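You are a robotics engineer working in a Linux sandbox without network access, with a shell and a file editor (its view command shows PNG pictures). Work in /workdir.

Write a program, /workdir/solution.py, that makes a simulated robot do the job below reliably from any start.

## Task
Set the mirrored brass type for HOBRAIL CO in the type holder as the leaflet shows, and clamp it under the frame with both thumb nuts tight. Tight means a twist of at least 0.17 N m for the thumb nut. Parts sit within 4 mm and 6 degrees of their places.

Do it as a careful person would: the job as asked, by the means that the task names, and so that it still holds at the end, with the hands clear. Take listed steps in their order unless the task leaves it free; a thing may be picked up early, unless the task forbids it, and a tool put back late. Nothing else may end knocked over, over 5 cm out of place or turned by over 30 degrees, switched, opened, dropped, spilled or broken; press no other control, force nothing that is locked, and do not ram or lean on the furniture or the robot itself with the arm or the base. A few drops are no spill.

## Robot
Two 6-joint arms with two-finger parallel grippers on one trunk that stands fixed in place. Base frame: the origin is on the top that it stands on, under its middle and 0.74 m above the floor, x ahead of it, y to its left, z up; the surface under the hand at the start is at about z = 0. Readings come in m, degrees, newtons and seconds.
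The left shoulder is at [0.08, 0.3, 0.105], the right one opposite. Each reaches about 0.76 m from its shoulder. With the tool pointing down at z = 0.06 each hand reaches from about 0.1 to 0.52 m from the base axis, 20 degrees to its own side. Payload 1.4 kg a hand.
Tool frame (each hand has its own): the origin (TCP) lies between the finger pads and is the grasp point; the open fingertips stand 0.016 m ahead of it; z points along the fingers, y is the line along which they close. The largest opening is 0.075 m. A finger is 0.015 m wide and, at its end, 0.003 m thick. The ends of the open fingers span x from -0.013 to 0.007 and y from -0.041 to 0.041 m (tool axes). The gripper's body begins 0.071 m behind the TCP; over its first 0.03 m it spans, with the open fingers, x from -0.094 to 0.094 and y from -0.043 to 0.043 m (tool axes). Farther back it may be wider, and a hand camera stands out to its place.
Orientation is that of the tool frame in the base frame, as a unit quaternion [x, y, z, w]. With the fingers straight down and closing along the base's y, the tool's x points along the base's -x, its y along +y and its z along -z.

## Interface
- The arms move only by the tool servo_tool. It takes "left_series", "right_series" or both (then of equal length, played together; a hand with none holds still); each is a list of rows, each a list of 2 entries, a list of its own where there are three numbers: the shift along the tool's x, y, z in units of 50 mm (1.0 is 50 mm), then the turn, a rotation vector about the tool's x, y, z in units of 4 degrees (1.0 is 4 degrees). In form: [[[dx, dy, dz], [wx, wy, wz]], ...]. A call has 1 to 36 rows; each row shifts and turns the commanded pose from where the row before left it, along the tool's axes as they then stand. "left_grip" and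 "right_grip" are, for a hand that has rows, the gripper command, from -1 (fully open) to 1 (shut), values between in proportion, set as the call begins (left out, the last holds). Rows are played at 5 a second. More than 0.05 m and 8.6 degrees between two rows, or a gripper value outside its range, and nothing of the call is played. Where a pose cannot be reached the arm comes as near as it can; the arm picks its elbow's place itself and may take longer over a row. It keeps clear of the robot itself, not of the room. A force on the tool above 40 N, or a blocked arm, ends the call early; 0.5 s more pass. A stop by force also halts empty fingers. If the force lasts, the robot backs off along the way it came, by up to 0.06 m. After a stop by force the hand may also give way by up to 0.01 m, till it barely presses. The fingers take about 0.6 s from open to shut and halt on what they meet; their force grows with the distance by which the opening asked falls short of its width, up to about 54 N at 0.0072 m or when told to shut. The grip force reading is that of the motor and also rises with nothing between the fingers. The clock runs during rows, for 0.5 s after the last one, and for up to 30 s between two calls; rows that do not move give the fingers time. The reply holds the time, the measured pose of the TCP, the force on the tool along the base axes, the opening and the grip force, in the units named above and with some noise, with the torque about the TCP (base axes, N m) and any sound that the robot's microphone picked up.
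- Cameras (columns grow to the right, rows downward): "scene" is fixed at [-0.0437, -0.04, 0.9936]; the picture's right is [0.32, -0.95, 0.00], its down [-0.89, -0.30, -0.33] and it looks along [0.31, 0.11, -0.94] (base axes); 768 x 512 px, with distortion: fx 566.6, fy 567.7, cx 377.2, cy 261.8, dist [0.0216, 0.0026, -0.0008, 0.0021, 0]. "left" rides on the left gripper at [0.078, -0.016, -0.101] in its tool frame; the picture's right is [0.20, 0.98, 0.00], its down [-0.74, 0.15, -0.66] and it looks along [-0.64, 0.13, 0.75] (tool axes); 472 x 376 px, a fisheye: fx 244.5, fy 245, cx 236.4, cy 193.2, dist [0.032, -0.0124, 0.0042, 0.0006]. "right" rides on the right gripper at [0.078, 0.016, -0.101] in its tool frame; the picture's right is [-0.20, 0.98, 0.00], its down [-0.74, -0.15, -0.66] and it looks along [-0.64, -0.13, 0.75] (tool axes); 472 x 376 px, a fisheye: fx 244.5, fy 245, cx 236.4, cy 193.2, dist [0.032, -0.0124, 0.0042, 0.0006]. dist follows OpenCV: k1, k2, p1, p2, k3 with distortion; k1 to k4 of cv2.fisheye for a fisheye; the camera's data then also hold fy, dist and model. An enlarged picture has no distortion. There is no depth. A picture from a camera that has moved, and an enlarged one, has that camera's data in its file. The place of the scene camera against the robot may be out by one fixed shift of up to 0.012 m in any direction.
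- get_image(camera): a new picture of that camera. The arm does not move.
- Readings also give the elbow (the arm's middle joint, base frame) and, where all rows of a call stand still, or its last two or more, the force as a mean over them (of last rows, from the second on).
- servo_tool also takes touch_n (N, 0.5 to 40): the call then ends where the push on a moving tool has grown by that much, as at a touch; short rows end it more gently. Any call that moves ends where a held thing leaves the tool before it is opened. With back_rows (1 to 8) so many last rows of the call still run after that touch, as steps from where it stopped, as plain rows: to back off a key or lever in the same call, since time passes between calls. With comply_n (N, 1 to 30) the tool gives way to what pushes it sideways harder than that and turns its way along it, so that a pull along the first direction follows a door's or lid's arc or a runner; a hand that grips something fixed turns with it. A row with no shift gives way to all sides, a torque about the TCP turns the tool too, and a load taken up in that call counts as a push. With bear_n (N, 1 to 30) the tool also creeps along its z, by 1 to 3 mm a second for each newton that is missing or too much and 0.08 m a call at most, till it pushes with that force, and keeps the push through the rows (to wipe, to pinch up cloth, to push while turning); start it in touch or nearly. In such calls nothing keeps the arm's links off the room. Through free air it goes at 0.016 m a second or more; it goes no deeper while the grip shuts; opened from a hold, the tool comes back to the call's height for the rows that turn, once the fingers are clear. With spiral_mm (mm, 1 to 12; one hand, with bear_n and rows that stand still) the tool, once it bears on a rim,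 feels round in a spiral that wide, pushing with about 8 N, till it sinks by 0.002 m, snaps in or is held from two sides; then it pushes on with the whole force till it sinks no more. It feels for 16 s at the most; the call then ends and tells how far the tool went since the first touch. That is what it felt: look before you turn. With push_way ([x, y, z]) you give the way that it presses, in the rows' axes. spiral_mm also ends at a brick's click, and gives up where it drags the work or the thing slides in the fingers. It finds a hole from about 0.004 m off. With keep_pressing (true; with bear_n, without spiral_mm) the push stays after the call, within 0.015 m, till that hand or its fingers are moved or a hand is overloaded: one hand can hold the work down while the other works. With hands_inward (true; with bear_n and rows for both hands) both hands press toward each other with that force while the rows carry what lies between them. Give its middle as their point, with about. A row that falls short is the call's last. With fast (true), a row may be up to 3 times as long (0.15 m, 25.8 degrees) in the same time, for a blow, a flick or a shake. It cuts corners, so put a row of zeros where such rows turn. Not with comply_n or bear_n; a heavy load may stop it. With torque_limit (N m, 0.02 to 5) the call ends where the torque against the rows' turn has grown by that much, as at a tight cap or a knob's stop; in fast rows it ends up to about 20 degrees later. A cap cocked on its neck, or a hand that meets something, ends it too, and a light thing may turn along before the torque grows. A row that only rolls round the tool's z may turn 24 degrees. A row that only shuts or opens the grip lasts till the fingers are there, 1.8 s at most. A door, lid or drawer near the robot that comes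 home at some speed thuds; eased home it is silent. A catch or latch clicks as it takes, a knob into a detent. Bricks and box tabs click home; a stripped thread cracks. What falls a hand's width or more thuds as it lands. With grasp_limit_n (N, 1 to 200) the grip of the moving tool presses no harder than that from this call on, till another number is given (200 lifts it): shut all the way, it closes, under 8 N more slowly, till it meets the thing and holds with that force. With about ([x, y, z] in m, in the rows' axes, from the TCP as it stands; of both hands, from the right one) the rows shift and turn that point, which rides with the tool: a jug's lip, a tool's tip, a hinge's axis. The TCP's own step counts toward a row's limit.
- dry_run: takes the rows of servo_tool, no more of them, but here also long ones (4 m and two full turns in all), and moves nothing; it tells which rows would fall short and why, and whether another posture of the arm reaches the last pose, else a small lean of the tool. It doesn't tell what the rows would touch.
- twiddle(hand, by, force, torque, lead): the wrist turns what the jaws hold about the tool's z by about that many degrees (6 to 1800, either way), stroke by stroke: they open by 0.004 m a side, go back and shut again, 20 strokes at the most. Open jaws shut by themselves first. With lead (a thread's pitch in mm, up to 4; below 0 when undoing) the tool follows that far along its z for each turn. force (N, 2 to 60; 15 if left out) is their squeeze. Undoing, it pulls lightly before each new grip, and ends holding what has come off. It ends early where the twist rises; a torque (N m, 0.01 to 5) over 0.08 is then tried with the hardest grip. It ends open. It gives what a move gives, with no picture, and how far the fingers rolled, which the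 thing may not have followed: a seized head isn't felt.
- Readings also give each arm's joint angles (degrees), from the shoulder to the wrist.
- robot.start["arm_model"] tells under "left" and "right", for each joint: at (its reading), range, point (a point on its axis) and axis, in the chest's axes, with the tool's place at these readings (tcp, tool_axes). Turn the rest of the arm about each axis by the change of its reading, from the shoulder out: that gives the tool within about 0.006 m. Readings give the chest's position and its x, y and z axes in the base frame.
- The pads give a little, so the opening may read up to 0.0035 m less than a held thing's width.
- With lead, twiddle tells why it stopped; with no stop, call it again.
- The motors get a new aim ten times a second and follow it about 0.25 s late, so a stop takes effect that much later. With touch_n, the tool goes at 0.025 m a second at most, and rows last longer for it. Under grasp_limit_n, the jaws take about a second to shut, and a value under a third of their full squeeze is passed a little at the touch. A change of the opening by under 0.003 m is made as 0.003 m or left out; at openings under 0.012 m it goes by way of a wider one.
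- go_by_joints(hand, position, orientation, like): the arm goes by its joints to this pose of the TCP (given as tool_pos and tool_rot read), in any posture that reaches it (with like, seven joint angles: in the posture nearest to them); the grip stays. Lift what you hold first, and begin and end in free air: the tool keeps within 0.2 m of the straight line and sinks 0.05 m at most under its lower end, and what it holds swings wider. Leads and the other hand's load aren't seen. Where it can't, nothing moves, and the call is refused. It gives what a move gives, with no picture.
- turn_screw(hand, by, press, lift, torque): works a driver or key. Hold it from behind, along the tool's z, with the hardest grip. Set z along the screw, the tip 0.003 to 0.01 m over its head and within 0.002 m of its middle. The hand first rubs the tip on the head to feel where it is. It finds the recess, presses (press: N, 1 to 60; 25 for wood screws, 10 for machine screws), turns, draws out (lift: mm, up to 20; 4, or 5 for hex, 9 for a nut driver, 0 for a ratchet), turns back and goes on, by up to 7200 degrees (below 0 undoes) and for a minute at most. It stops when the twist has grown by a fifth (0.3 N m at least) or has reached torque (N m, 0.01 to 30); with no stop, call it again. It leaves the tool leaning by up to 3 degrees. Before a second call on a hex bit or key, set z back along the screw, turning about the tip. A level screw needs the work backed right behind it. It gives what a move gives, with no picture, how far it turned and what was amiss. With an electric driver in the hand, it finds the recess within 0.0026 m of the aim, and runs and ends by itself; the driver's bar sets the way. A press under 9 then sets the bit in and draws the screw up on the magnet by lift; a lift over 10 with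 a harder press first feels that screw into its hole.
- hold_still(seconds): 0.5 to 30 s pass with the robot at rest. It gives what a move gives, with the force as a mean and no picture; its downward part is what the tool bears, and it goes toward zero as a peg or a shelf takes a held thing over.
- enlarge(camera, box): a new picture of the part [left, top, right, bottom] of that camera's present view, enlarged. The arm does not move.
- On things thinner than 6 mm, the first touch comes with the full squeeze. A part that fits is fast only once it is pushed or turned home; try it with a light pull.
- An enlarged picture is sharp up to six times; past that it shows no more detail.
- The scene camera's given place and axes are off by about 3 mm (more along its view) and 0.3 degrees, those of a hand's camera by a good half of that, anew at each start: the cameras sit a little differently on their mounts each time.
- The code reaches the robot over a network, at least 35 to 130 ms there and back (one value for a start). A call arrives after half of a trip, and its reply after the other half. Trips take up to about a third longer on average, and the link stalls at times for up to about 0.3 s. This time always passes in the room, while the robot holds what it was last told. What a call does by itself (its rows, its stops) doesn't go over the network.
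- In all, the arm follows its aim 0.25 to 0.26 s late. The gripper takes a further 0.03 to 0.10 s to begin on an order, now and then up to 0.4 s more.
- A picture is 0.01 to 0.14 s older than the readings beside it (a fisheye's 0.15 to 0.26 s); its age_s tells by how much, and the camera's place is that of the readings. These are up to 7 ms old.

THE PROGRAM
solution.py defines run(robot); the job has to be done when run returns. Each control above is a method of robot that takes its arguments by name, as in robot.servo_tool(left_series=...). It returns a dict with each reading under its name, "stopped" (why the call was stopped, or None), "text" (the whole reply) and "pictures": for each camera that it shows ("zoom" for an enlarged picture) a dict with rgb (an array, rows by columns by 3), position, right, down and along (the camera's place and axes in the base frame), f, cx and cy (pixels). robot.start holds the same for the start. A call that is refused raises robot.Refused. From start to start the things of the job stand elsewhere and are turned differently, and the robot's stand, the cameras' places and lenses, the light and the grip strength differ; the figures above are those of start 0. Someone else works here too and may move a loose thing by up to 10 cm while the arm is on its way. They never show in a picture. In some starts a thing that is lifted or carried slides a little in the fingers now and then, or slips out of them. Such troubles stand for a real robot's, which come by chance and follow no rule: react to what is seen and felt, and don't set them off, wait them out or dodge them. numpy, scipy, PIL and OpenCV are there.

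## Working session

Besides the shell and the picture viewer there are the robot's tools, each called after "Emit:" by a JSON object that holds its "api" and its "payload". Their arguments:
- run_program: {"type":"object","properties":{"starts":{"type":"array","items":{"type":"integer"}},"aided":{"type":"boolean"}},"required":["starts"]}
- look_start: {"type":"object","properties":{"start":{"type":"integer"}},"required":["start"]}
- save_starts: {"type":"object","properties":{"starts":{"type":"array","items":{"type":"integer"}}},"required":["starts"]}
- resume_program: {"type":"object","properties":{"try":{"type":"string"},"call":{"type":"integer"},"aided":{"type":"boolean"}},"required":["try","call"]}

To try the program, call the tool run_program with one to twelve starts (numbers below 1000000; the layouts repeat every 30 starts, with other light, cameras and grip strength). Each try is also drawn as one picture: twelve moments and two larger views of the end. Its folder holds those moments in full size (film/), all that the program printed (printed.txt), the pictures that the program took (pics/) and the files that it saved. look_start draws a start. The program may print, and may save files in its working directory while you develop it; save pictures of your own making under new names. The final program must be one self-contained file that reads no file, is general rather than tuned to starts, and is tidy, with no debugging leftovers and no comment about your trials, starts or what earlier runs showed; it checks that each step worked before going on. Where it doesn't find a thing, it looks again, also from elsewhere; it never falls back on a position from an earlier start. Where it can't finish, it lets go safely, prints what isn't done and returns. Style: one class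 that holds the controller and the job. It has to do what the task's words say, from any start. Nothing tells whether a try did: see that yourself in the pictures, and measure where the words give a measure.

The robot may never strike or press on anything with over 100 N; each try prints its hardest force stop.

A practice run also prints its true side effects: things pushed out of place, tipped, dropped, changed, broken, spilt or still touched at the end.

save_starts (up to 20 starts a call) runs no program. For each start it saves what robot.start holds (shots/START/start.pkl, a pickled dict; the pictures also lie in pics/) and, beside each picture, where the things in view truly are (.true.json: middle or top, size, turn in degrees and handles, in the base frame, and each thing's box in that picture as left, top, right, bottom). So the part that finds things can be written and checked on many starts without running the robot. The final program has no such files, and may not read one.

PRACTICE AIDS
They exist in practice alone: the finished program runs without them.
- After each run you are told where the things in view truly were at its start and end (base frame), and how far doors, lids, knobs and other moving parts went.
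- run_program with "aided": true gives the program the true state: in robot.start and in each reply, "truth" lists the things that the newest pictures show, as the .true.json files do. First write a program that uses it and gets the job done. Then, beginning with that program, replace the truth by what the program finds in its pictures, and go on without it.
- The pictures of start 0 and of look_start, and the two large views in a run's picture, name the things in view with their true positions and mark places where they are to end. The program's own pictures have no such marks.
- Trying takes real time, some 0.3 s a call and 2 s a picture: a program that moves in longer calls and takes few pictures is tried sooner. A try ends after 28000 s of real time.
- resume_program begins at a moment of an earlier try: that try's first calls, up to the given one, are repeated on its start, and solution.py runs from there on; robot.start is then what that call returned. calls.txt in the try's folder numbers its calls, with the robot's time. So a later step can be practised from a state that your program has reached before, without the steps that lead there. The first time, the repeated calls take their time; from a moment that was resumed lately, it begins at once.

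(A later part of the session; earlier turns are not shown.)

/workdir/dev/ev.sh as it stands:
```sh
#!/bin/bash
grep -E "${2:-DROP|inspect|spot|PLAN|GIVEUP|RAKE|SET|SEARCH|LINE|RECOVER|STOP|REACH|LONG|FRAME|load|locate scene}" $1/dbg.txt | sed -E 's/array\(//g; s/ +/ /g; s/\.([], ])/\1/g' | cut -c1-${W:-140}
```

Emit:
{"api": "run_program", "payload": {"starts": [112,142,116,115,134,137,140,111,113,117], "aided": true}}

```text
start 112: the program ran to its end; ended at 2313 s after 1044 calls; force stops 0; side effects: none; picture: runs/074_start112/film.png
truly, at the start (base frame, m): type holder middle [0.275, 0.09, 0.03], turned -90.0 degrees; letter h block middle [0.307, -0.286, 0.024], turned -43.0 degrees; letter o block middle [0.291, 0.441, 0.024], turned 151.0 degrees; letter b block middle [0.347, -0.161, 0.024], turned 3.0 degrees; letter r block middle [0.349, 0.402, 0.024], turned 37.0 degrees; letter a block middle [0.245, 0.337, 0.024], turned -15.0 degrees; letter i block middle [0.33, 0.061, 0.024], turned -110.0 degrees; letter l block middle [0.367, -0.081, 0.024], turned 150.0 degrees; spacer block middle [0.154, 0.301, 0.007], turned -21.0 degrees; letter c block middle [0.286, -0.229, 0.024], turned -7.0 degrees; letter o block middle [0.442, 0.222, 0.024], turned -153.0 degrees; clamp frame middle [0.38, 0.09, 0.024], turned -90.0 degrees; thumb nut middle [0.409, 0.272, 0.02], turned -124.0 degrees; thumb nut middle [0.431, 0.056, 0.02], turned 8.0 degrees; type board middle [0.345, 0.09, 0.01], turned -90.0 degrees; blue t-shirt middle [0.282, -0.519, 0.032], its own corners (two of the hem, then the upper outer ends) [[0.361, -0.515, 0.001], [0.289, -0.523, 0.001], [0.233, -0.421, 0.001], [0.337, -0.596, 0.001]], the middle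 of its top edge [0.198, -0.497, 0.005], 20% lying open
truly, at the end (base frame, m): type holder middle [0.275, 0.09, 0.03], turned -90.0 degrees; letter h block middle [0.275, 0.012, 0.036], turned 90.0 degrees; letter o block middle [0.291, 0.441, 0.024], turned 151.0 degrees; letter b block middle [0.275, 0.049, 0.036], turned -90.0 degrees; letter r block middle [0.275, 0.066, 0.036], turned -90.0 degrees; letter a block middle [0.275, 0.085, 0.036], turned -90.0 degrees; letter i block middle [0.275, 0.102, 0.036], turned 90.0 degrees; letter l block middle [0.275, 0.115, 0.036], turned -90.0 degrees; spacer block middle [0.132, 0.288, 0.007], turned 84.0 degrees; letter c block middle [0.286, -0.229, 0.024], turned -7.0 degrees; letter o block middle [0.275, 0.031, 0.036], turned 90.0 degrees; clamp frame middle [0.388, 0.083, 0.024], turned -89.0 degrees; thumb nut middle [0.409, 0.272, 0.02], turned -123.0 degrees; thumb nut middle [0.324, 0.323, 0.02], turned 8.0 degrees; blue t-shirt middle [0.282, -0.519, 0.032], its own corners (two of the hem, then the upper outer ends) [[0.361, -0.515, 0.001], [0.289, -0.523, 0.001], [0.233, -0.421, 0.001], [0.337, -0.596, 0.001]], the middle of its top edge [0.198, -0.497, 0.005], 20% lying open

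start 142: the program ran to its end; ended at 2156 s after 1046 calls; force stops 0; side effects: none; picture: runs/074_start142/film.png
truly, at the start (base frame, m): type holder middle [0.275, 0.09, 0.03], turned -90.0 degrees; letter h block middle [0.307, -0.286, 0.024], turned -43.0 degrees; letter o block middle [0.291, 0.441, 0.024], turned 151.0 degrees; letter b block middle [0.347, -0.161, 0.024], turned 3.0 degrees; letter r block middle [0.349, 0.402, 0.024], turned 37.0 degrees; letter a block middle [0.245, 0.337, 0.024], turned -15.0 degrees; letter i block middle [0.33, 0.061, 0.024], turned -110.0 degrees; letter l block middle [0.367, -0.081, 0.024], turned 150.0 degrees; spacer block middle [0.154, 0.301, 0.007], turned -21.0 degrees; letter c block middle [0.286, -0.229, 0.024], turned -7.0 degrees; letter o block middle [0.442, 0.222, 0.024], turned -153.0 degrees; clamp frame middle [0.38, 0.09, 0.024], turned -90.0 degrees; thumb nut middle [0.409, 0.272, 0.02], turned -124.0 degrees; thumb nut middle [0.431, 0.056, 0.02], turned 8.0 degrees; type board middle [0.345, 0.09, 0.01], turned -90.0 degrees; blue t-shirt middle [0.282, -0.519, 0.032], its own corners (two of the hem, then the upper outer ends) [[0.361, -0.515, 0.001], [0.289, -0.523, 0.001], [0.233, -0.421, 0.001], [0.337, -0.596, 0.001]], the middle of its top edge [0.198, -0.497, 0.005], 20% lying open
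truly, at the end (base frame, m): type holder middle [0.275, 0.09, 0.03], turned -90.0 degrees; letter h block middle [0.275, 0.012, 0.036], turned 90.0 degrees; letter o block middle [0.294, 0.414, 0.024], turned -59.0 degrees; letter b block middle [0.275, 0.05, 0.036], turned -90.0 degrees; letter r block middle [0.275, 0.066, 0.036], turned -90.0 degrees; letter a block middle [0.276, 0.085, 0.036], turned -90.0 degrees; letter i block middle [0.275, 0.102, 0.036], turned -90.0 degrees; letter l block middle [0.276, 0.115, 0.036], turned -90.0 degrees; spacer block middle [0.116, 0.303, 0.007], turned 41.0 degrees; letter c block middle [0.286, -0.229, 0.024], turned -7.0 degrees; letter o block middle [0.275, 0.032, 0.036], turned 90.0 degrees; clamp frame middle [0.318, 0.377, 0.016], turned -133.0 degrees; thumb nut middle [0.215, 0.042, 0.02], turned -4.0 degrees; thumb nut middle [0.253, 0.472, 0.02], turned 69.0 degrees; blue t-shirt middle [0.282, -0.519, 0.032], its own corners (two of the hem, then the upper outer ends) [[0.361, -0.515, 0.001], [0.289, -0.523, 0.001], [0.233, -0.421, 0.001], [0.337, -0.596, 0.001]], the middle of its top edge [0.198, -0.497, 0.005], 20% lying open; type board middle [0.345, 0.09, 0.01], turned -90.0 degrees

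start 116: the program ran to its end; ended at 1532 s after 859 calls; force stops 0; side effects: none; picture: runs/074_start116/film.png
truly, at the start (base frame, m): type holder middle [0.238, 0.107, 0.03], turned -60.0 degrees; letter h block middle [0.199, -0.204, 0.024], turned 122.0 degrees; letter o block middle [0.324, 0.444, 0.024], turned 168.0 degrees; letter b block middle [0.471, -0.191, 0.024], turned -33.0 degrees; letter r block middle [0.448, 0.37, 0.024], turned 55.0 degrees; letter a block middle [0.206, 0.282, 0.024], turned 61.0 degrees; letter i block middle [0.435, -0.11, 0.024], turned -18.0 degrees; letter l block middle [0.432, -0.062, 0.024], turned -174.0 degrees; spacer block middle [0.288, 0.316, 0.024], turned -94.0 degrees; letter c block middle [0.257, -0.3, 0.024], turned -103.0 degrees; letter o block middle [0.492, 0.143, 0.024], turned -22.0 degrees; clamp frame middle [0.38, 0.09, 0.024], turned -90.0 degrees; thumb nut middle [0.455, 0.189, 0.02], turned 59.0 degrees; thumb nut middle [0.487, -0.049, 0.02], turned -29.0 degrees; type board middle [0.345, 0.09, 0.01], turned -90.0 degrees; blue t-shirt middle [0.282, -0.519, 0.032], its own corners (two of the hem, then the upper outer ends) [[0.361, -0.515, 0.001], [0.289, -0.523, 0.001], [0.233, -0.421, 0.001], [0.337, -0.596, 0.001]], the middle of its top edge [0.198, -0.497, 0.005], 20% lying open
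truly, at the end (base frame, m): type holder middle [0.243, 0.095, 0.03], turned -69.0 degrees; letter h block middle [0.271, 0.023, 0.036], turned 111.0 degrees; letter o block middle [0.216, 0.166, 0.036], turned 111.0 degrees; letter b block middle [0.257, 0.058, 0.036], turned -69.0 degrees; letter r block middle [0.251, 0.073, 0.036], turned -69.0 degrees; letter a block middle [0.245, 0.091, 0.036], turned -69.0 degrees; letter i block middle [0.239, 0.107, 0.036], turned 111.0 degrees; letter l block middle [0.234, 0.119, 0.036], turned -70.0 degrees; spacer block middle [0.229, 0.132, 0.036], turned 110.0 degrees; letter c block middle [0.224, 0.147, 0.036], turned -70.0 degrees; letter o block middle [0.264, 0.041, 0.036], turned -69.0 degrees; clamp frame middle [0.243, 0.096, 0.038], turned -69.0 degrees; thumb nut middle [0.202, 0.203, 0.049], turned 152.0 degrees; thumb nut middle [0.284, -0.012, 0.049], turned 153.0 degrees; blue t-shirt middle [0.282, -0.519, 0.032], its own corners (two of the hem, then the upper outer ends) [[0.361, -0.515, 0.001], [0.289, -0.523, 0.001], [0.233, -0.421, 0.001], [0.337, -0.596, 0.001]], the middle of its top edge [0.198, -0.497, 0.005], 20% lying open
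[]

start 115: the program ran to its end; ended at 1518 s after 823 calls; force stops 0; side effects: none; picture: runs/074_start115/film.png
truly, at the start (base frame, m): type holder middle [0.211, 0.092, 0.03], turned -94.0 degrees; letter h block middle [0.295, -0.194, 0.024], turned 56.0 degrees; letter o block middle [0.289, 0.52, 0.024], turned 124.0 degrees; letter b block middle [0.354, -0.204, 0.024], turned -148.0 degrees; letter r block middle [0.419, 0.408, 0.024], turned 78.0 degrees; letter a block middle [0.265, 0.338, 0.024], turned -30.0 degrees; letter i block middle [0.295, 0.143, 0.024], turned 160.0 degrees; letter l block middle [0.296, 0.249, 0.024], turned -69.0 degrees; spacer block middle [0.243, 0.38, 0.024], turned -67.0 degrees; letter c block middle [0.333, -0.135, 0.024], turned 91.0 degrees; letter o block middle [0.446, 0.273, 0.024], turned 71.0 degrees; clamp frame middle [0.38, 0.14, 0.024], turned -90.0 degrees; thumb nut middle [0.483, 0.138, 0.02], turned -107.0 degrees; thumb nut middle [0.468, -0.012, 0.02], turned -120.0 degrees; type board middle [0.345, 0.14, 0.01], turned -90.0 degrees; blue t-shirt middle [0.282, -0.469, 0.032], its own corners (two of the hem, then the upper outer ends) [[0.361, -0.465, 0.001], [0.289, -0.473, 0.001], [0.233, -0.371, 0.001], [0.337, -0.546, 0.001]], the middle of its top edge [0.198, -0.447, 0.005], 20% lying open
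truly, at the end (base frame, m): type holder middle [0.209, 0.092, 0.03], turned -94.0 degrees; letter h block middle [0.204, 0.015, 0.036], turned 86.0 degrees; letter o block middle [0.215, 0.168, 0.036], turned -94.0 degrees; letter b block middle [0.207, 0.052, 0.036], turned -94.0 degrees; letter r block middle [0.208, 0.068, 0.036], turned -94.0 degrees; letter a block middle [0.21, 0.087, 0.036], turned -94.0 degrees; letter i block middle [0.211, 0.104, 0.036], turned 86.0 degrees; letter l block middle [0.211, 0.117, 0.036], turned -94.0 degrees; spacer block middle [0.213, 0.131, 0.036], turned -94.0 degrees; letter c block middle [0.213, 0.147, 0.036], turned -94.0 degrees; letter o block middle [0.206, 0.034, 0.036], turned 86.0 degrees; clamp frame middle [0.21, 0.092, 0.038], turned -94.0 degrees; thumb nut middle [0.217, 0.207, 0.049], turned 171.0 degrees; thumb nut middle [0.202, -0.022, 0.049], turned -147.0 degrees; blue t-shirt middle [0.282, -0.469, 0.032], its own corners (two of the hem, then the upper outer ends) [[0.361, -0.465, 0.001], [0.289, -0.473, 0.001], [0.233, -0.371, 0.001], [0.337, -0.546, 0.001]], the middle of its top edge [0.198, -0.447, 0.005], 20% lying open
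[]

start 134: the program ran to its end; ended at 2325 s after 1150 calls; force stops 3, the hardest at 40 N; side effects: none; picture: runs/074_start134/film.png
truly, at the start (base frame, m): type holder middle [0.211, 0.028, 0.03], turned 62.0 degrees; letter h block middle [0.281, -0.237, 0.024], turned 118.0 degrees; letter o block middle [0.255, 0.401, 0.024], turned -177.0 degrees; letter b block middle [0.354, -0.248, 0.024], turned -65.0 degrees; letter r block middle [0.384, 0.454, 0.024], turned -32.0 degrees; letter a block middle [0.248, 0.337, 0.024], turned 140.0 degrees; letter i block middle [0.386, -0.092, 0.024], turned -128.0 degrees; letter l block middle [0.471, 0.094, 0.024], turned 18.0 degrees; spacer block middle [0.144, 0.273, 0.007], turned 112.0 degrees; letter c block middle [0.201, -0.166, 0.024], turned 58.0 degrees; letter o block middle [0.43, 0.217, 0.024], turned 64.0 degrees; clamp frame middle [0.375, 0.093, 0.024], turned -91.0 degrees; thumb nut middle [0.365, 0.265, 0.02], turned 142.0 degrees; thumb nut middle [0.473, 0.048, 0.02], turned 31.0 degrees; type board middle [0.34, 0.094, 0.01], turned -91.0 degrees; blue t-shirt middle [0.282, -0.519, 0.032], its own corners (two of the hem, then the upper outer ends) [[0.361, -0.515, 0.001], [0.289, -0.523, 0.001], [0.233, -0.421, 0.001], [0.337, -0.596, 0.001]], the middle of its top edge [0.198, -0.497, 0.005], 20% lying open
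truly, at the end (base frame, m): type holder middle [0.21, 0.029, 0.03], turned 61.0 degrees; letter h block middle [0.173, -0.04, 0.036], turned -119.0 degrees; letter o block middle [0.246, 0.095, 0.036], turned 62.0 degrees; letter b block middle [0.191, -0.007, 0.036], turned -119.0 degrees; letter r block middle [0.198, 0.007, 0.036], turned -118.0 degrees; letter a block middle [0.207, 0.024, 0.036], turned -118.0 degrees; letter i block middle [0.216, 0.039, 0.036], turned -118.0 degrees; letter l block middle [0.222, 0.051, 0.036], turned -118.0 degrees; spacer block middle [0.229, 0.063, 0.036], turned 62.0 degrees; letter c block middle [0.236, 0.077, 0.036], turned -118.0 degrees; letter o block middle [0.182, -0.023, 0.036], turned -119.0 degrees; clamp frame middle [0.21, 0.029, 0.038], turned -118.0 degrees; thumb nut middle [0.265, 0.13, 0.049], turned -153.0 degrees; thumb nut middle [0.155, -0.072, 0.049], turned -32.0 degrees; blue t-shirt middle [0.282, -0.519, 0.032], its own corners (two of the hem, then the upper outer ends) [[0.361, -0.515, 0.001], [0.289, -0.523, 0.001], [0.233, -0.421, 0.001], [0.337, -0.596, 0.001]], the middle of its top edge [0.198, -0.497, 0.005], 20% lying open
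[]

start 137: the program ran to its end; ended at 1914 s after 990 calls; force stops 0; side effects: none; picture: runs/074_start137/film.png
truly, at the start (base frame, m): type holder middle [0.275, 0.09, 0.03], turned -90.0 degrees; letter h block middle [0.237, -0.241, 0.024], turned 126.0 degrees; letter o block middle [0.299, 0.45, 0.024], turned 91.0 degrees; letter b block middle [0.394, -0.215, 0.024], turned -155.0 degrees; letter r block middle [0.451, 0.366, 0.024], turned 162.0 degrees; letter a block middle [0.151, 0.267, 0.011], turned -73.0 degrees; letter i block middle [0.452, -0.044, 0.024], turned -74.0 degrees; letter l block middle [0.44, 0.07, 0.024], turned 96.0 degrees; spacer block middle [0.232, 0.34, 0.024], turned 108.0 degrees; letter c block middle [0.216, -0.177, 0.024], turned 107.0 degrees; letter o block middle [0.461, 0.258, 0.024], turned -30.0 degrees; clamp frame middle [0.38, 0.09, 0.024], turned -90.0 degrees; thumb nut middle [0.491, 0.147, 0.02], turned -9.0 degrees; thumb nut middle [0.346, -0.099, 0.02], turned -128.0 degrees; type board middle [0.345, 0.09, 0.01], turned -90.0 degrees; blue t-shirt middle [0.282, -0.519, 0.032], its own corners (two of the hem, then the upper outer ends) [[0.361, -0.515, 0.001], [0.289, -0.523, 0.001], [0.233, -0.421, 0.001], [0.337, -0.596, 0.001]], the middle of its top edge [0.198, -0.497, 0.005], 20% lying open
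truly, at the end (base frame, m): type holder middle [0.274, 0.09, 0.03], turned -90.0 degrees; letter h block middle [0.275, 0.012, 0.036], turned -90.0 degrees; letter o block middle [0.274, 0.165, 0.036], turned -90.0 degrees; letter b block middle [0.275, 0.049, 0.036], turned -90.0 degrees; letter r block middle [0.275, 0.065, 0.036], turned -90.0 degrees; letter a block middle [0.275, 0.085, 0.036], turned -90.0 degrees; letter i block middle [0.275, 0.102, 0.036], turned -90.0 degrees; letter l block middle [0.275, 0.115, 0.036], turned -90.0 degrees; spacer block middle [0.274, 0.128, 0.036], turned -90.0 degrees; letter c block middle [0.275, 0.145, 0.036], turned -90.0 degrees; letter o block middle [0.275, 0.031, 0.036], turned -90.0 degrees; clamp frame middle [0.275, 0.089, 0.038], turned -90.0 degrees; thumb nut middle [0.274, 0.204, 0.049], turned 77.0 degrees; thumb nut middle [0.275, -0.025, 0.049], turned -178.0 degrees; blue t-shirt middle [0.282, -0.519, 0.032], its own corners (two of the hem, then the upper outer ends) [[0.361, -0.515, 0.001], [0.289, -0.523, 0.001], [0.233, -0.421, 0.001], [0.337, -0.596, 0.001]], the middle of its top edge [0.198, -0.497, 0.005], 20% lying open
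[]

start 140: the program ran to its end; ended at 1791 s after 957 calls; force stops 0; side effects: none; picture: runs/074_start140/film.png
truly, at the start (base frame, m): type holder middle [0.275, 0.09, 0.03], turned -90.0 degrees; letter h block middle [0.319, -0.182, 0.024], turned -27.0 degrees; letter o block middle [0.259, 0.462, 0.024], turned 131.0 degrees; letter b block middle [0.422, -0.171, 0.024], turned -42.0 degrees; letter r block middle [0.476, 0.347, 0.024], turned -103.0 degrees; letter a block middle [0.146, 0.305, 0.011], turned -106.0 degrees; letter i block middle [0.309, -0.062, 0.024], turned -100.0 degrees; letter l block middle [0.465, -0.107, 0.024], turned 23.0 degrees; spacer block middle [0.24, 0.331, 0.024], turned 135.0 degrees; letter c block middle [0.252, -0.197, 0.024], turned 18.0 degrees; letter o block middle [0.448, 0.131, 0.024], turned -150.0 degrees; clamp frame middle [0.38, 0.09, 0.024], turned -90.0 degrees; thumb nut middle [0.455, 0.237, 0.02], turned -137.0 degrees; thumb nut middle [0.44, -0.048, 0.02], turned -176.0 degrees; type board middle [0.345, 0.09, 0.01], turned -90.0 degrees; blue t-shirt middle [0.282, -0.519, 0.032], its own corners (two of the hem, then the upper outer ends) [[0.361, -0.515, 0.001], [0.289, -0.523, 0.001], [0.233, -0.421, 0.001], [0.337, -0.596, 0.001]], the middle of its top edge [0.198, -0.497, 0.005], 20% lying open
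truly, at the end (base frame, m): type holder middle [0.275, 0.089, 0.03], turned -90.0 degrees; letter h block middle [0.274, 0.011, 0.036], turned 90.0 degrees; letter o block middle [0.275, 0.166, 0.036], turned -91.0 degrees; letter b block middle [0.275, 0.049, 0.036], turned -90.0 degrees; letter r block middle [0.275, 0.065, 0.036], turned -90.0 degrees; letter a block middle [0.275, 0.084, 0.036], turned -90.0 degrees; letter i block middle [0.275, 0.101, 0.036], turned -90.0 degrees; letter l block middle [0.275, 0.114, 0.036], turned -90.0 degrees; spacer block middle [0.275, 0.128, 0.036], turned 90.0 degrees; letter c block middle [0.275, 0.144, 0.036], turned -90.0 degrees; letter o block middle [0.275, 0.031, 0.036], turned 90.0 degrees; clamp frame middle [0.275, 0.089, 0.038], turned -91.0 degrees; thumb nut middle [0.275, 0.204, 0.049], turned 131.0 degrees; thumb nut middle [0.274, -0.026, 0.049], turned 131.0 degrees; blue t-shirt middle [0.282, -0.519, 0.032], its own corners (two of the hem, then the upper outer ends) [[0.361, -0.515, 0.001], [0.289, -0.523, 0.001], [0.233, -0.421, 0.001], [0.337, -0.596, 0.001]], the middle of its top edge [0.198, -0.497, 0.005], 20% lying open
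[]

start 111: the program ran to its end; ended at 1485 s after 788 calls; force stops 0; side effects: none; picture: runs/074_start111/film.png
truly, at the start (base frame, m): type holder middle [0.215, -0.018, 0.03], turned 108.0 degrees; letter o block middle [0.247, 0.516, 0.024], turned -50.0 degrees; letter b block middle [0.347, -0.145, 0.024], turned 147.0 degrees; letter r block middle [0.428, 0.408, 0.024], turned 63.0 degrees; letter a block middle [0.24, 0.33, 0.024], turned -90.0 degrees; letter i block middle [0.404, 0.137, 0.024], turned 60.0 degrees; letter l block middle [0.414, 0.097, 0.024], turned -91.0 degrees; spacer block middle [0.184, 0.359, 0.024], turned -91.0 degrees; letter c block middle [0.245, -0.247, 0.024], turned 66.0 degrees; letter o block middle [0.337, 0.334, 0.024], turned 2.0 degrees; clamp frame middle [0.33, 0.14, 0.024], turned -90.0 degrees; thumb nut middle [0.437, 0.23, 0.02], turned 164.0 degrees; thumb nut middle [0.411, 0.001, 0.02], turned -149.0 degrees; type board middle [0.295, 0.14, 0.01], turned -90.0 degrees; type leaflet middle [0.565, 0.14, 0.133], turned -90.0 degrees; blue t-shirt middle [0.232, -0.469, 0.032], its own corners (two of the hem, then the upper outer ends) [[0.311, -0.465, 0.001], [0.239, -0.473, 0.001], [0.183, -0.371, 0.001], [0.287, -0.546, 0.001]], the middle of its top edge [0.148, -0.447, 0.005], 20% lying open
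truly, at the end (base frame, m): type holder middle [0.215, -0.018, 0.03], turned 109.0 degrees; letter h block middle [0.24, -0.092, 0.036], turned 109.0 degrees; letter o block middle [0.191, 0.054, 0.036], turned 108.0 degrees; letter b block middle [0.228, -0.056, 0.036], turned -71.0 degrees; letter r block middle [0.223, -0.041, 0.036], turned -71.0 degrees; letter a block middle [0.217, -0.023, 0.036], turned -71.0 degrees; letter i block middle [0.211, -0.007, 0.036], turned -71.0 degrees; letter l block middle [0.207, 0.006, 0.036], turned -71.0 degrees; spacer block middle [0.203, 0.019, 0.036], turned 108.0 degrees; letter c block middle [0.198, 0.034, 0.036], turned -72.0 degrees; letter o block middle [0.233, -0.073, 0.036], turned -71.0 degrees; clamp frame middle [0.216, -0.018, 0.038], turned -71.0 degrees; thumb nut middle [0.179, 0.091, 0.049], turned -140.0 degrees; thumb nut middle [0.252, -0.127, 0.049], turned 152.0 degrees; blue t-shirt middle [0.232, -0.469, 0.032], its own corners (two of the hem, then the upper outer ends) [[0.311, -0.465, 0.001], [0.239, -0.473, 0.001], [0.183, -0.371, 0.001], [0.287, -0.546, 0.001]], the middle of its top edge [0.148, -0.447, 0.005], 20% lying open; type board middle [0.295, 0.14, 0.01], turned -90.0 degrees
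[]

start 113: the program ran to its end; ended at 2891 s after 1588 calls; force stops 1, the hardest at 45 N; side effects: none; picture: runs/074_start113/film.png
truly, at the start (base frame, m): type holder middle [0.174, 0.052, 0.03], turned 57.0 degrees; letter h block middle [0.222, -0.305, 0.024], turned 2.0 degrees; letter o block middle [0.275, 0.464, 0.024], turned -26.0 degrees; letter b block middle [0.331, -0.229, 0.024], turned 121.0 degrees; letter r block middle [0.437, 0.346, 0.024], turned -16.0 degrees; letter a block middle [0.143, 0.331, 0.024], turned 22.0 degrees; letter i block middle [0.393, -0.125, 0.024], turned -127.0 degrees; letter l block middle [0.354, -0.116, 0.024], turned 146.0 degrees; spacer block middle [0.189, 0.333, 0.024], turned -148.0 degrees; letter c block middle [0.263, -0.208, 0.024], turned 119.0 degrees; letter o block middle [0.376, 0.07, 0.024], turned -179.0 degrees; clamp frame middle [0.327, 0.087, 0.024], turned -90.0 degrees; thumb nut middle [0.26, 0.234, 0.02], turned 95.0 degrees; thumb nut middle [0.416, -0.075, 0.02], turned 92.0 degrees; type board middle [0.292, 0.087, 0.01], turned -90.0 degrees; type leaflet middle [0.572, 0.067, 0.133], turned -90.0 degrees
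truly, at the end (base frame, m):

start 117: the program ran to its end; ended at 1386 s after 759 calls; force stops 0; side effects: none; picture: runs/074_start117/film.png
truly, at the start (base frame, m): type holder middle [0.262, -0.059, 0.03], turned -89.0 degrees; letter h block middle [0.298, -0.419, 0.024], turned -68.0 degrees; letter o block middle [0.254, 0.246, 0.024], turned 26.0 degrees; letter b block middle [0.363, -0.295, 0.024], turned 14.0 degrees; letter r block middle [0.37, 0.167, 0.024], turned -1.0 degrees; letter a block middle [0.189, 0.137, 0.024], turned -12.0 degrees; letter i block middle [0.448, -0.114, 0.024], turned -107.0 degrees; letter l block middle [0.427, -0.222, 0.024], turned 99.0 degrees; spacer block middle [0.244, 0.181, 0.024], turned 173.0 degrees; letter c block middle [0.222, -0.412, 0.024], turned 67.0 degrees; letter o block middle [0.44, 0.082, 0.024], turned 176.0 degrees; clamp frame middle [0.367, -0.057, 0.024], turned -89.0 degrees; thumb nut middle [0.467, 0.037, 0.02], turned -59.0 degrees; thumb nut middle [0.439, -0.077, 0.02], turned 20.0 degrees; type board middle [0.332, -0.057, 0.01], turned -89.0 degrees; type leaflet middle [0.615, -0.06, 0.133], turned -90.0 degrees
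truly, at the end (base frame, m): type holder middle [0.262, -0.06, 0.03], turned -89.0 degrees; letter h block middle [0.264, -0.137, 0.036], turned 91.0 degrees; letter o block middle [0.261, 0.017, 0.036], turned -89.0 degrees; letter b block middle [0.263, -0.1, 0.036], turned -89.0 degrees; letter r block middle [0.263, -0.084, 0.036], turned -89.0 degrees; letter a block middle [0.263, -0.065, 0.036], turned -89.0 degrees; letter i block middle [0.262, -0.048, 0.036], turned -89.0 degrees; letter l block middle [0.262, -0.034, 0.036], turned -89.0 degrees; spacer block middle [0.262, -0.021, 0.036], turned 91.0 degrees; letter c block middle [0.261, -0.004, 0.036], turned -89.0 degrees; letter o block middle [0.264, -0.118, 0.036], turned 91.0 degrees; clamp frame middle [0.262, -0.059, 0.038], turned -89.0 degrees; thumb nut middle [0.26, 0.055, 0.049], turned 54.0 degrees; thumb nut middle [0.265, -0.174, 0.049], turned -47.0 degrees; blue t-shirt middle [0.282, -0.669, 0.032], its own corners (two of the hem, then the upper outer ends) [[0.361, -0.665, 0.001], [0.289, -0.673, 0.001], [0.233, -0.571, 0.001], [0.337, -0.746, 0.001]], the middle of its top edge [0.198, -0.647, 0.005], 20% lying open
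[]
```

```bash
cd /workdir; for d in 112 142; do echo == $d; W=150 dev/ev.sh runs/074_start$d "DROP|PLAN|GIVEUP|RAKE|SET|SEARCHED|RECOVER|STOP|REACH|LONG|spot.*(left|right).*'_'" | sed -n '/SET L/,$p' | sed -E "s/, \('C'.*//" | head -60; done
```

```text
== 112
[812 t=1729] SET L right True
[814 t=1730] PLAN _ [174 302 6] None 33.5s
[814 t=1730] RAKE drawn out False
[814 t=1730] RAKE _ [174 302 6]
[824 t=1795] RAKE done True
[827 t=1800] spot 348 left [('_', [143, 350], 0, 1.16)] flat
[827 t=1800] SEARCHED True 5s [('_', (143, 350, 0))
[827 t=1800] PLAN _ [143 350 6] None 39.8s
[827 t=1800] RAKE drawn out False
[827 t=1800] RAKE _ [143 350 6]
[829 t=1837] REACH as far as the arm can: row 21 (row 21: the arm would meet the robot's body; short by 0.012 m and 4.0 degrees)
[830 t=1839] REACH ed as far as the arm can: row 7 (row 7: the arm would meet the robot's body; short by 0.012 m and 7.0 degrees)
[833 t=1854] REACH as far as the arm can: row 24 (row 24: the arm would meet the robot's body; short by 0.004 m and 2.0 degrees)
[838 t=1866] RAKE done True
[840 t=1869] REACH ed as far as the arm can: row 1 (row 1: the arm would meet the robot's body; short by 0.005 m and 2.0 degrees)
[842 t=1872] spot 349 left [('_', [139, 285], 1, 1.22)] upright
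[842 t=1872] SEARCHED True 4s [('_', (139, 285, 1))
[842 t=1872] PLAN _ [139 285 0] None 35.3s
[842 t=1872] RAKE drawn out False
[842 t=1872] RAKE _ [139 285 0]
[842 t=1872] RAKE done False
[878 t=1970] spot 398 left [('_', [271, 167], -1, 1.22)] askew
[878 t=1970] SEARCHED True 77s [('_', (271, 167, -1))
[878 t=1970] PLAN _ [271 167 54] ('left', 1, [0.61, 0 , 0.79]), ([ 217, -102, 18]), [-1, 0, 0]))) 32.0s
[900 t=2020] GIVEUP left _ w 0.0
[936 t=2081] spot 446 left [('_', [301, 51], 0, 1.13)] askew
[936 t=2081] SEARCHED True 69s [('_', (301, 51, 0))
[936 t=2081] PLAN _ [301 51 46] None 37.6s
[955 t=2129] GIVEUP left nut w 22.6
[962 t=2140] PLAN _ [301 51 46] None 40.5s
[984 t=2194] GIVEUP left _ w 0.0
[986 t=2198] RAKE drawn out True
[1017 t=2248] spot 493 left [('_', [379, 77], -1, 1.2)] askew
[1017 t=2248] SEARCHED True 60s [('_', (379, 77, -1))
[1017 t=2248] PLAN _ [379 77 42] ('left', 1, [0.44, 0 , 0.9 ]), ([ 227, -107, 35]), [-0, 0, -1]))) 41.6s
[1038 t=2297] GIVEUP left _ w 0.0
== 142
[413 t=621] SET L right True
[415 t=623] PLAN _ [172 304 6] None 101.7s
[415 t=623] RAKE drawn out False
[415 t=623] RAKE _ [172 304 6]
[425 t=686] RAKE done True
[428 t=690] spot 55 left [('_', [141, 352], 0, 1.18)] upright
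[428 t=690] SEARCHED True 6s [('_', (141, 352, 0))
[428 t=690] PLAN _ [141 352 6] None 100.7s
[428 t=690] RAKE drawn out False
[428 t=690] RAKE _ [141 352 6]
[430 t=728] REACH as far as the arm can: row 21 (row 21: the arm would meet the robot's body; short by 0.011 m and 4.0 degrees)
[431 t=730] REACH ed as far as the arm can: row 7 (row 7: the arm would meet the robot's body; short by 0.011 m and 7.0 degrees)
[439 t=758] RAKE done True
[441 t=761] REACH ed as far as the arm can: row 2 (row 2: the arm would meet the robot's body; short by 0.012 m and 6.0 degrees)
[469 t=803] spot 99 left [('_', [135, 308], -1, 1.19)] askew
[469 t=803] SEARCHED True 123s [('_', (135, 308, -1))
[469 t=803] PLAN _ [135 308 24] None 95.5s
[475 t=841] STOP servo_tool stopped in row 2 (left hand): the arm was blocked (forearm on something outside); the commanded pose is now the measured o
[477 t=842] STOP servo_tool stopped in row 3 (left hand): the arm was blocked (forearm on something outside); the commanded pose is now the measured o
[479 t=844] STOP servo_tool stopped in row 3 (left hand): the arm was blocked (forearm on something outside); the commanded pose is now the measured o
[480 t=845] STOP servo_tool stopped in row 5 (left hand): the arm was blocked (forearm on something outside); the commanded pose is now the measured o
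[480 t=845] GIVEUP left _ w 36.3
[482 t=848] RAKE drawn out True
[513 t=903] spot 145 left [('_', [266, 169], -1, 1.21)] askew
[513 t=903] SEARCHED True 145s [('_', (266, 169, -1))
[513 t=903] PLAN _ [266 169 59] ('left', 1, [0.61, 0 , 0.79]), ([ 213, -100, 18]), [-1, 0, 0]))) 70.0s
[532 t=950] GIVEUP left _ w 0.0
[574 t=1035] spot 200 left [('_', [366, 117], -1, 1.24), ('_', [399, 109], -1, 1.25)] askew
[574 t=1035] SEARCHED True 115s [('_', (399, 109, -1))
[574 t=1035] PLAN _ [399 109 40] None 49.3s
[585 t=1078] GIVEUP left nut w 22.6
[592 t=1088] PLAN _ [399 109 40] None 54.6s
[615 t=1141] GIVEUP left _ w 14.1
[622 t=1152] RAKE drawn out True
[650 t=1194] spot 247 left [('_', [363, 431], -1, 1.2), ('_', [292, 377], -1, 1.21), ('_', [333, 369], -1, 1.28)] askew
[650 t=1194] SEARCHED True 60s [('_', (333, 369, -1))
[650 t=1194] PLAN _ [333 369 37] None 44.4s
[663 t=1239] GIVEUP left O w 18.1
[683 t=1267] GIVEUP left nut w 22.9
[703 t=1295] GIVEUP left nut w 22.9
[711 t=1315] PLAN _ [333 369 37] None 47.3s
[721 t=1361] GIVEUP left _ w 35.9
[723 t=1364] RAKE drawn out True
[874 t=1773] spot 413 left [('_', [285, 217], -1, 1.22)] askew
[874 t=1773] SEARCHED True 355s [('_', (285, 217, -1))
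[874 t=1773] PLAN _ [285 217 53] None 38.5s
[891 t=1820] GIVEUP left O w 18.1
[913 t=1852] GIVEUP left nut w 22.9
[920 t=1864] PLAN _ [285 217 53] None 41.7s
[937 t=1911] GIVEUP left _ w 5.6
[939 t=1914] RAKE drawn out True
[971 t=1971] spot 463 left [('_', [264, 170], -1, 1.25)] askew
[971 t=1971] SEARCHED True 71s [('_', (264, 170, -1))
[971 t=1971] PLAN _ [264 170 60] ('left', 1, [0.79, 0 , 0.61]), ([ 298, -155, 18]), [-1, 0, 0]))) 45.9s
[988 t=2019] GIVEUP left _ w 0.0
```

```bash
cd /workdir; W=150 dev/ev.sh runs/074_start113 "DROP|PLAN|GIVEUP|RAKE|SET|SEARCHED|RECOVER|STOP|LONG|FRAME|NUT|DRAW|END" | sed -E "s/(SEARCHED \w+ \w+).*/\1/" | cut -c1-120 | head -90
```

```text
[8 t=17] LONG holder True [176 63 12]
[13 t=17] LONG frame True [329 98 20]
[104 t=227] SEARCHED True 225s
[104 t=227] DRAW [0 0 0 0 0 0]
[104 t=227] PLAN H [ 221 -295 12] ('right', 0, [ 0, 0, -1]), ([ 258, -127, 12]), [0, 0, 1]))) 13.1s
[108 t=242] GIVEUP right H w 32.1
[113 t=249] SEARCHED True 3s
[113 t=249] PLAN H [ 289 -305 12] ('right', 1, [ 0, 0, -1]), None) 0.2s
[146 t=291] SET H right True
[148 t=292] PLAN O [379 82 12] ('left', 1, [ 0, 0, -1]), None) 0.2s
[184 t=346] SET O left True
[186 t=348] PLAN B [ 332 -220 12] ('right', 1, [ 0, 0, -1]), None) 0.1s
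[218 t=401] SET B right True
[220 t=403] PLAN R [438 361 12] ('left', 1, [ 0.26, 0 , -0.97]), None) 0.1s
[250 t=452] SET R left True
[252 t=453] PLAN A [142 345 12] ('left', 1, [-0.61, 0 , -0.79]), ([319, 368, 12]), [0, 0, 1]))) 9.9s
[279 t=497] PLAN A [318 368 12] ('left', 1, [ 0, 0, -1]), None) 0.2s
[313 t=546] SET A left True
[315 t=548] PLAN I [ 394 -114 12] ('right', 1, [-0.26, 0 , -0.97]), None) 0.5s
[353 t=604] SET I right True
[355 t=605] PLAN L [ 355 -106 12] ('right', 1, [-0.26, 0 , -0.97]), None) 0.2s
[400 t=661] SET L right True
[402 t=663] PLAN _ [187 348 12] ('left', 1, [ 0.26, 0 , -0.97]), None) 0.3s
[434 t=713] SET _ left True
[436 t=715] PLAN C [ 262 -199 12] ('right', 1, [-0.26, 0 , -0.97]), None) 0.4s
[470 t=770] SET C right True
[472 t=772] PLAN O [273 480 12] ('left', 1, [ 0, 0, -1]), None) 0.5s
[508 t=830] SET O left True
[510 t=831] PLAN frame [329 98 20] ('left', 1, [ 0, 0, -1]), None) 0.3s
[540 t=866] FRAME True
[540 t=866] PLAN nut [414 -64 12] ('right', 1, [ 0, 0, -1]), None) 5.5s
[617 t=976] NUT start True [([-109.1, -0.9, 37.5], -171.0, 30)]
[635 t=1000] NUT False [([-119.1, -13.1, 30.5], 152.0, 0)]
[635 t=1000] RECOVER
[642 t=1012] LONG holder True [175 62 12]
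[756 t=1337] SEARCHED True 8s
[756 t=1337] PLAN nut [260 236 12] ('left', 1, [-0, 0, -1]), None) 2.4s
[805 t=1399] NUT start False [([-102.5, -3.9, 56.5], 31.0, 2)]
[805 t=1399] GIVEUP left nut w 22.5
[813 t=1417] PLAN nut [319 338 12] ('left', 1, [-0, 0, -1]), None) 1.3s
[895 t=1525] NUT start True [([-100.0, -2.3, 30.5], -18.0, 2)]
[1045 t=1774] NUT False [([-96.7, 5.6, 30.5], -118.0, 0)]
[1045 t=1774] RECOVER
[1052 t=1787] LONG holder True [176 63 12]
[1129 t=2014] SEARCHED True 2s
[1129 t=2014] PLAN nut [ 83 -124 0] ('right', 1, [ 0, 0, -1]), None) 1.6s
[1167 t=2063] NUT start True [([-91.4, 6.6, 33.5], -139.0, 49), ([-114.3, 1.7, 35.5], 145.0, 0)]
[1372 t=2418] STOP servo_tool stopped in row 10 (right hand): the torque grew by the amount asked; the commanded pose is
[1378 t=2437] STOP twiddle the twist at the wrist rose to the torque asked for
[1378 t=2437] NUT twiddle 0.28 ['fingers rolled: 7.0', 'strokes: 2'] [([-115.1, 1.2, 29.5], -58.0, 0)]
[1384 t=2455] STOP twiddle the twist at the wrist rose to the torque asked for
[1384 t=2455] NUT twiddle 0.28 ['fingers rolled: 0.0', 'strokes: 2'] [([-115.1, 1.2, 29.5], -60.0, 0)]
[1386 t=2458] NUT True [([-115.1, 1.2, 29.5], -60.0, 0)]
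[1414 t=2495] SEARCHED True 23s
[1414 t=2495] PLAN nut [31 78 0] ('left', 1, [-0 , -0.61, -0.79]), ([319, 353, 12]), [0, 0, 1]))) 21.7s
[1431 t=2528] GIVEUP left nut w 0.0
[1541 t=2805] SEARCHED True 195s
[1541 t=2805] PLAN nut [123 -66 50] ('right', 1, [ 0.97, -0 , 0.26]), ([ 303, -225, 24]), [-1, 0, 0]))) 55.8s
[1558 t=2853] STOP servo_tool stopped in row 3 (right hand): the force on the tool passed its limit at 45 N (the reading
[1558 t=2853] GIVEUP right nut w 37.8
[1588 t=2891] END CUT
```

```bash
cd /workdir; ls runs | tail -15; wc -l src/*.py; cat dev/build.sh
```

```text
071_start25
071_start26
071_start52
072_start52
073_start52
074_start111
074_start112
074_start113
074_start115
074_start116
074_start117
074_start134
074_start137
074_start140
074_start142
   359 src/a_head.py
   208 src/b_arm.py
   297 src/c_vision.py
   398 src/d_find.py
   375 src/e_plan.py
   188 src/f_job.py
   110 src/g_nuts.py
   146 src/h_run.py
  2081 total
#!/bin/bash
cd /workdir; cat src/[a-z]_*.py > dev/main.py
```

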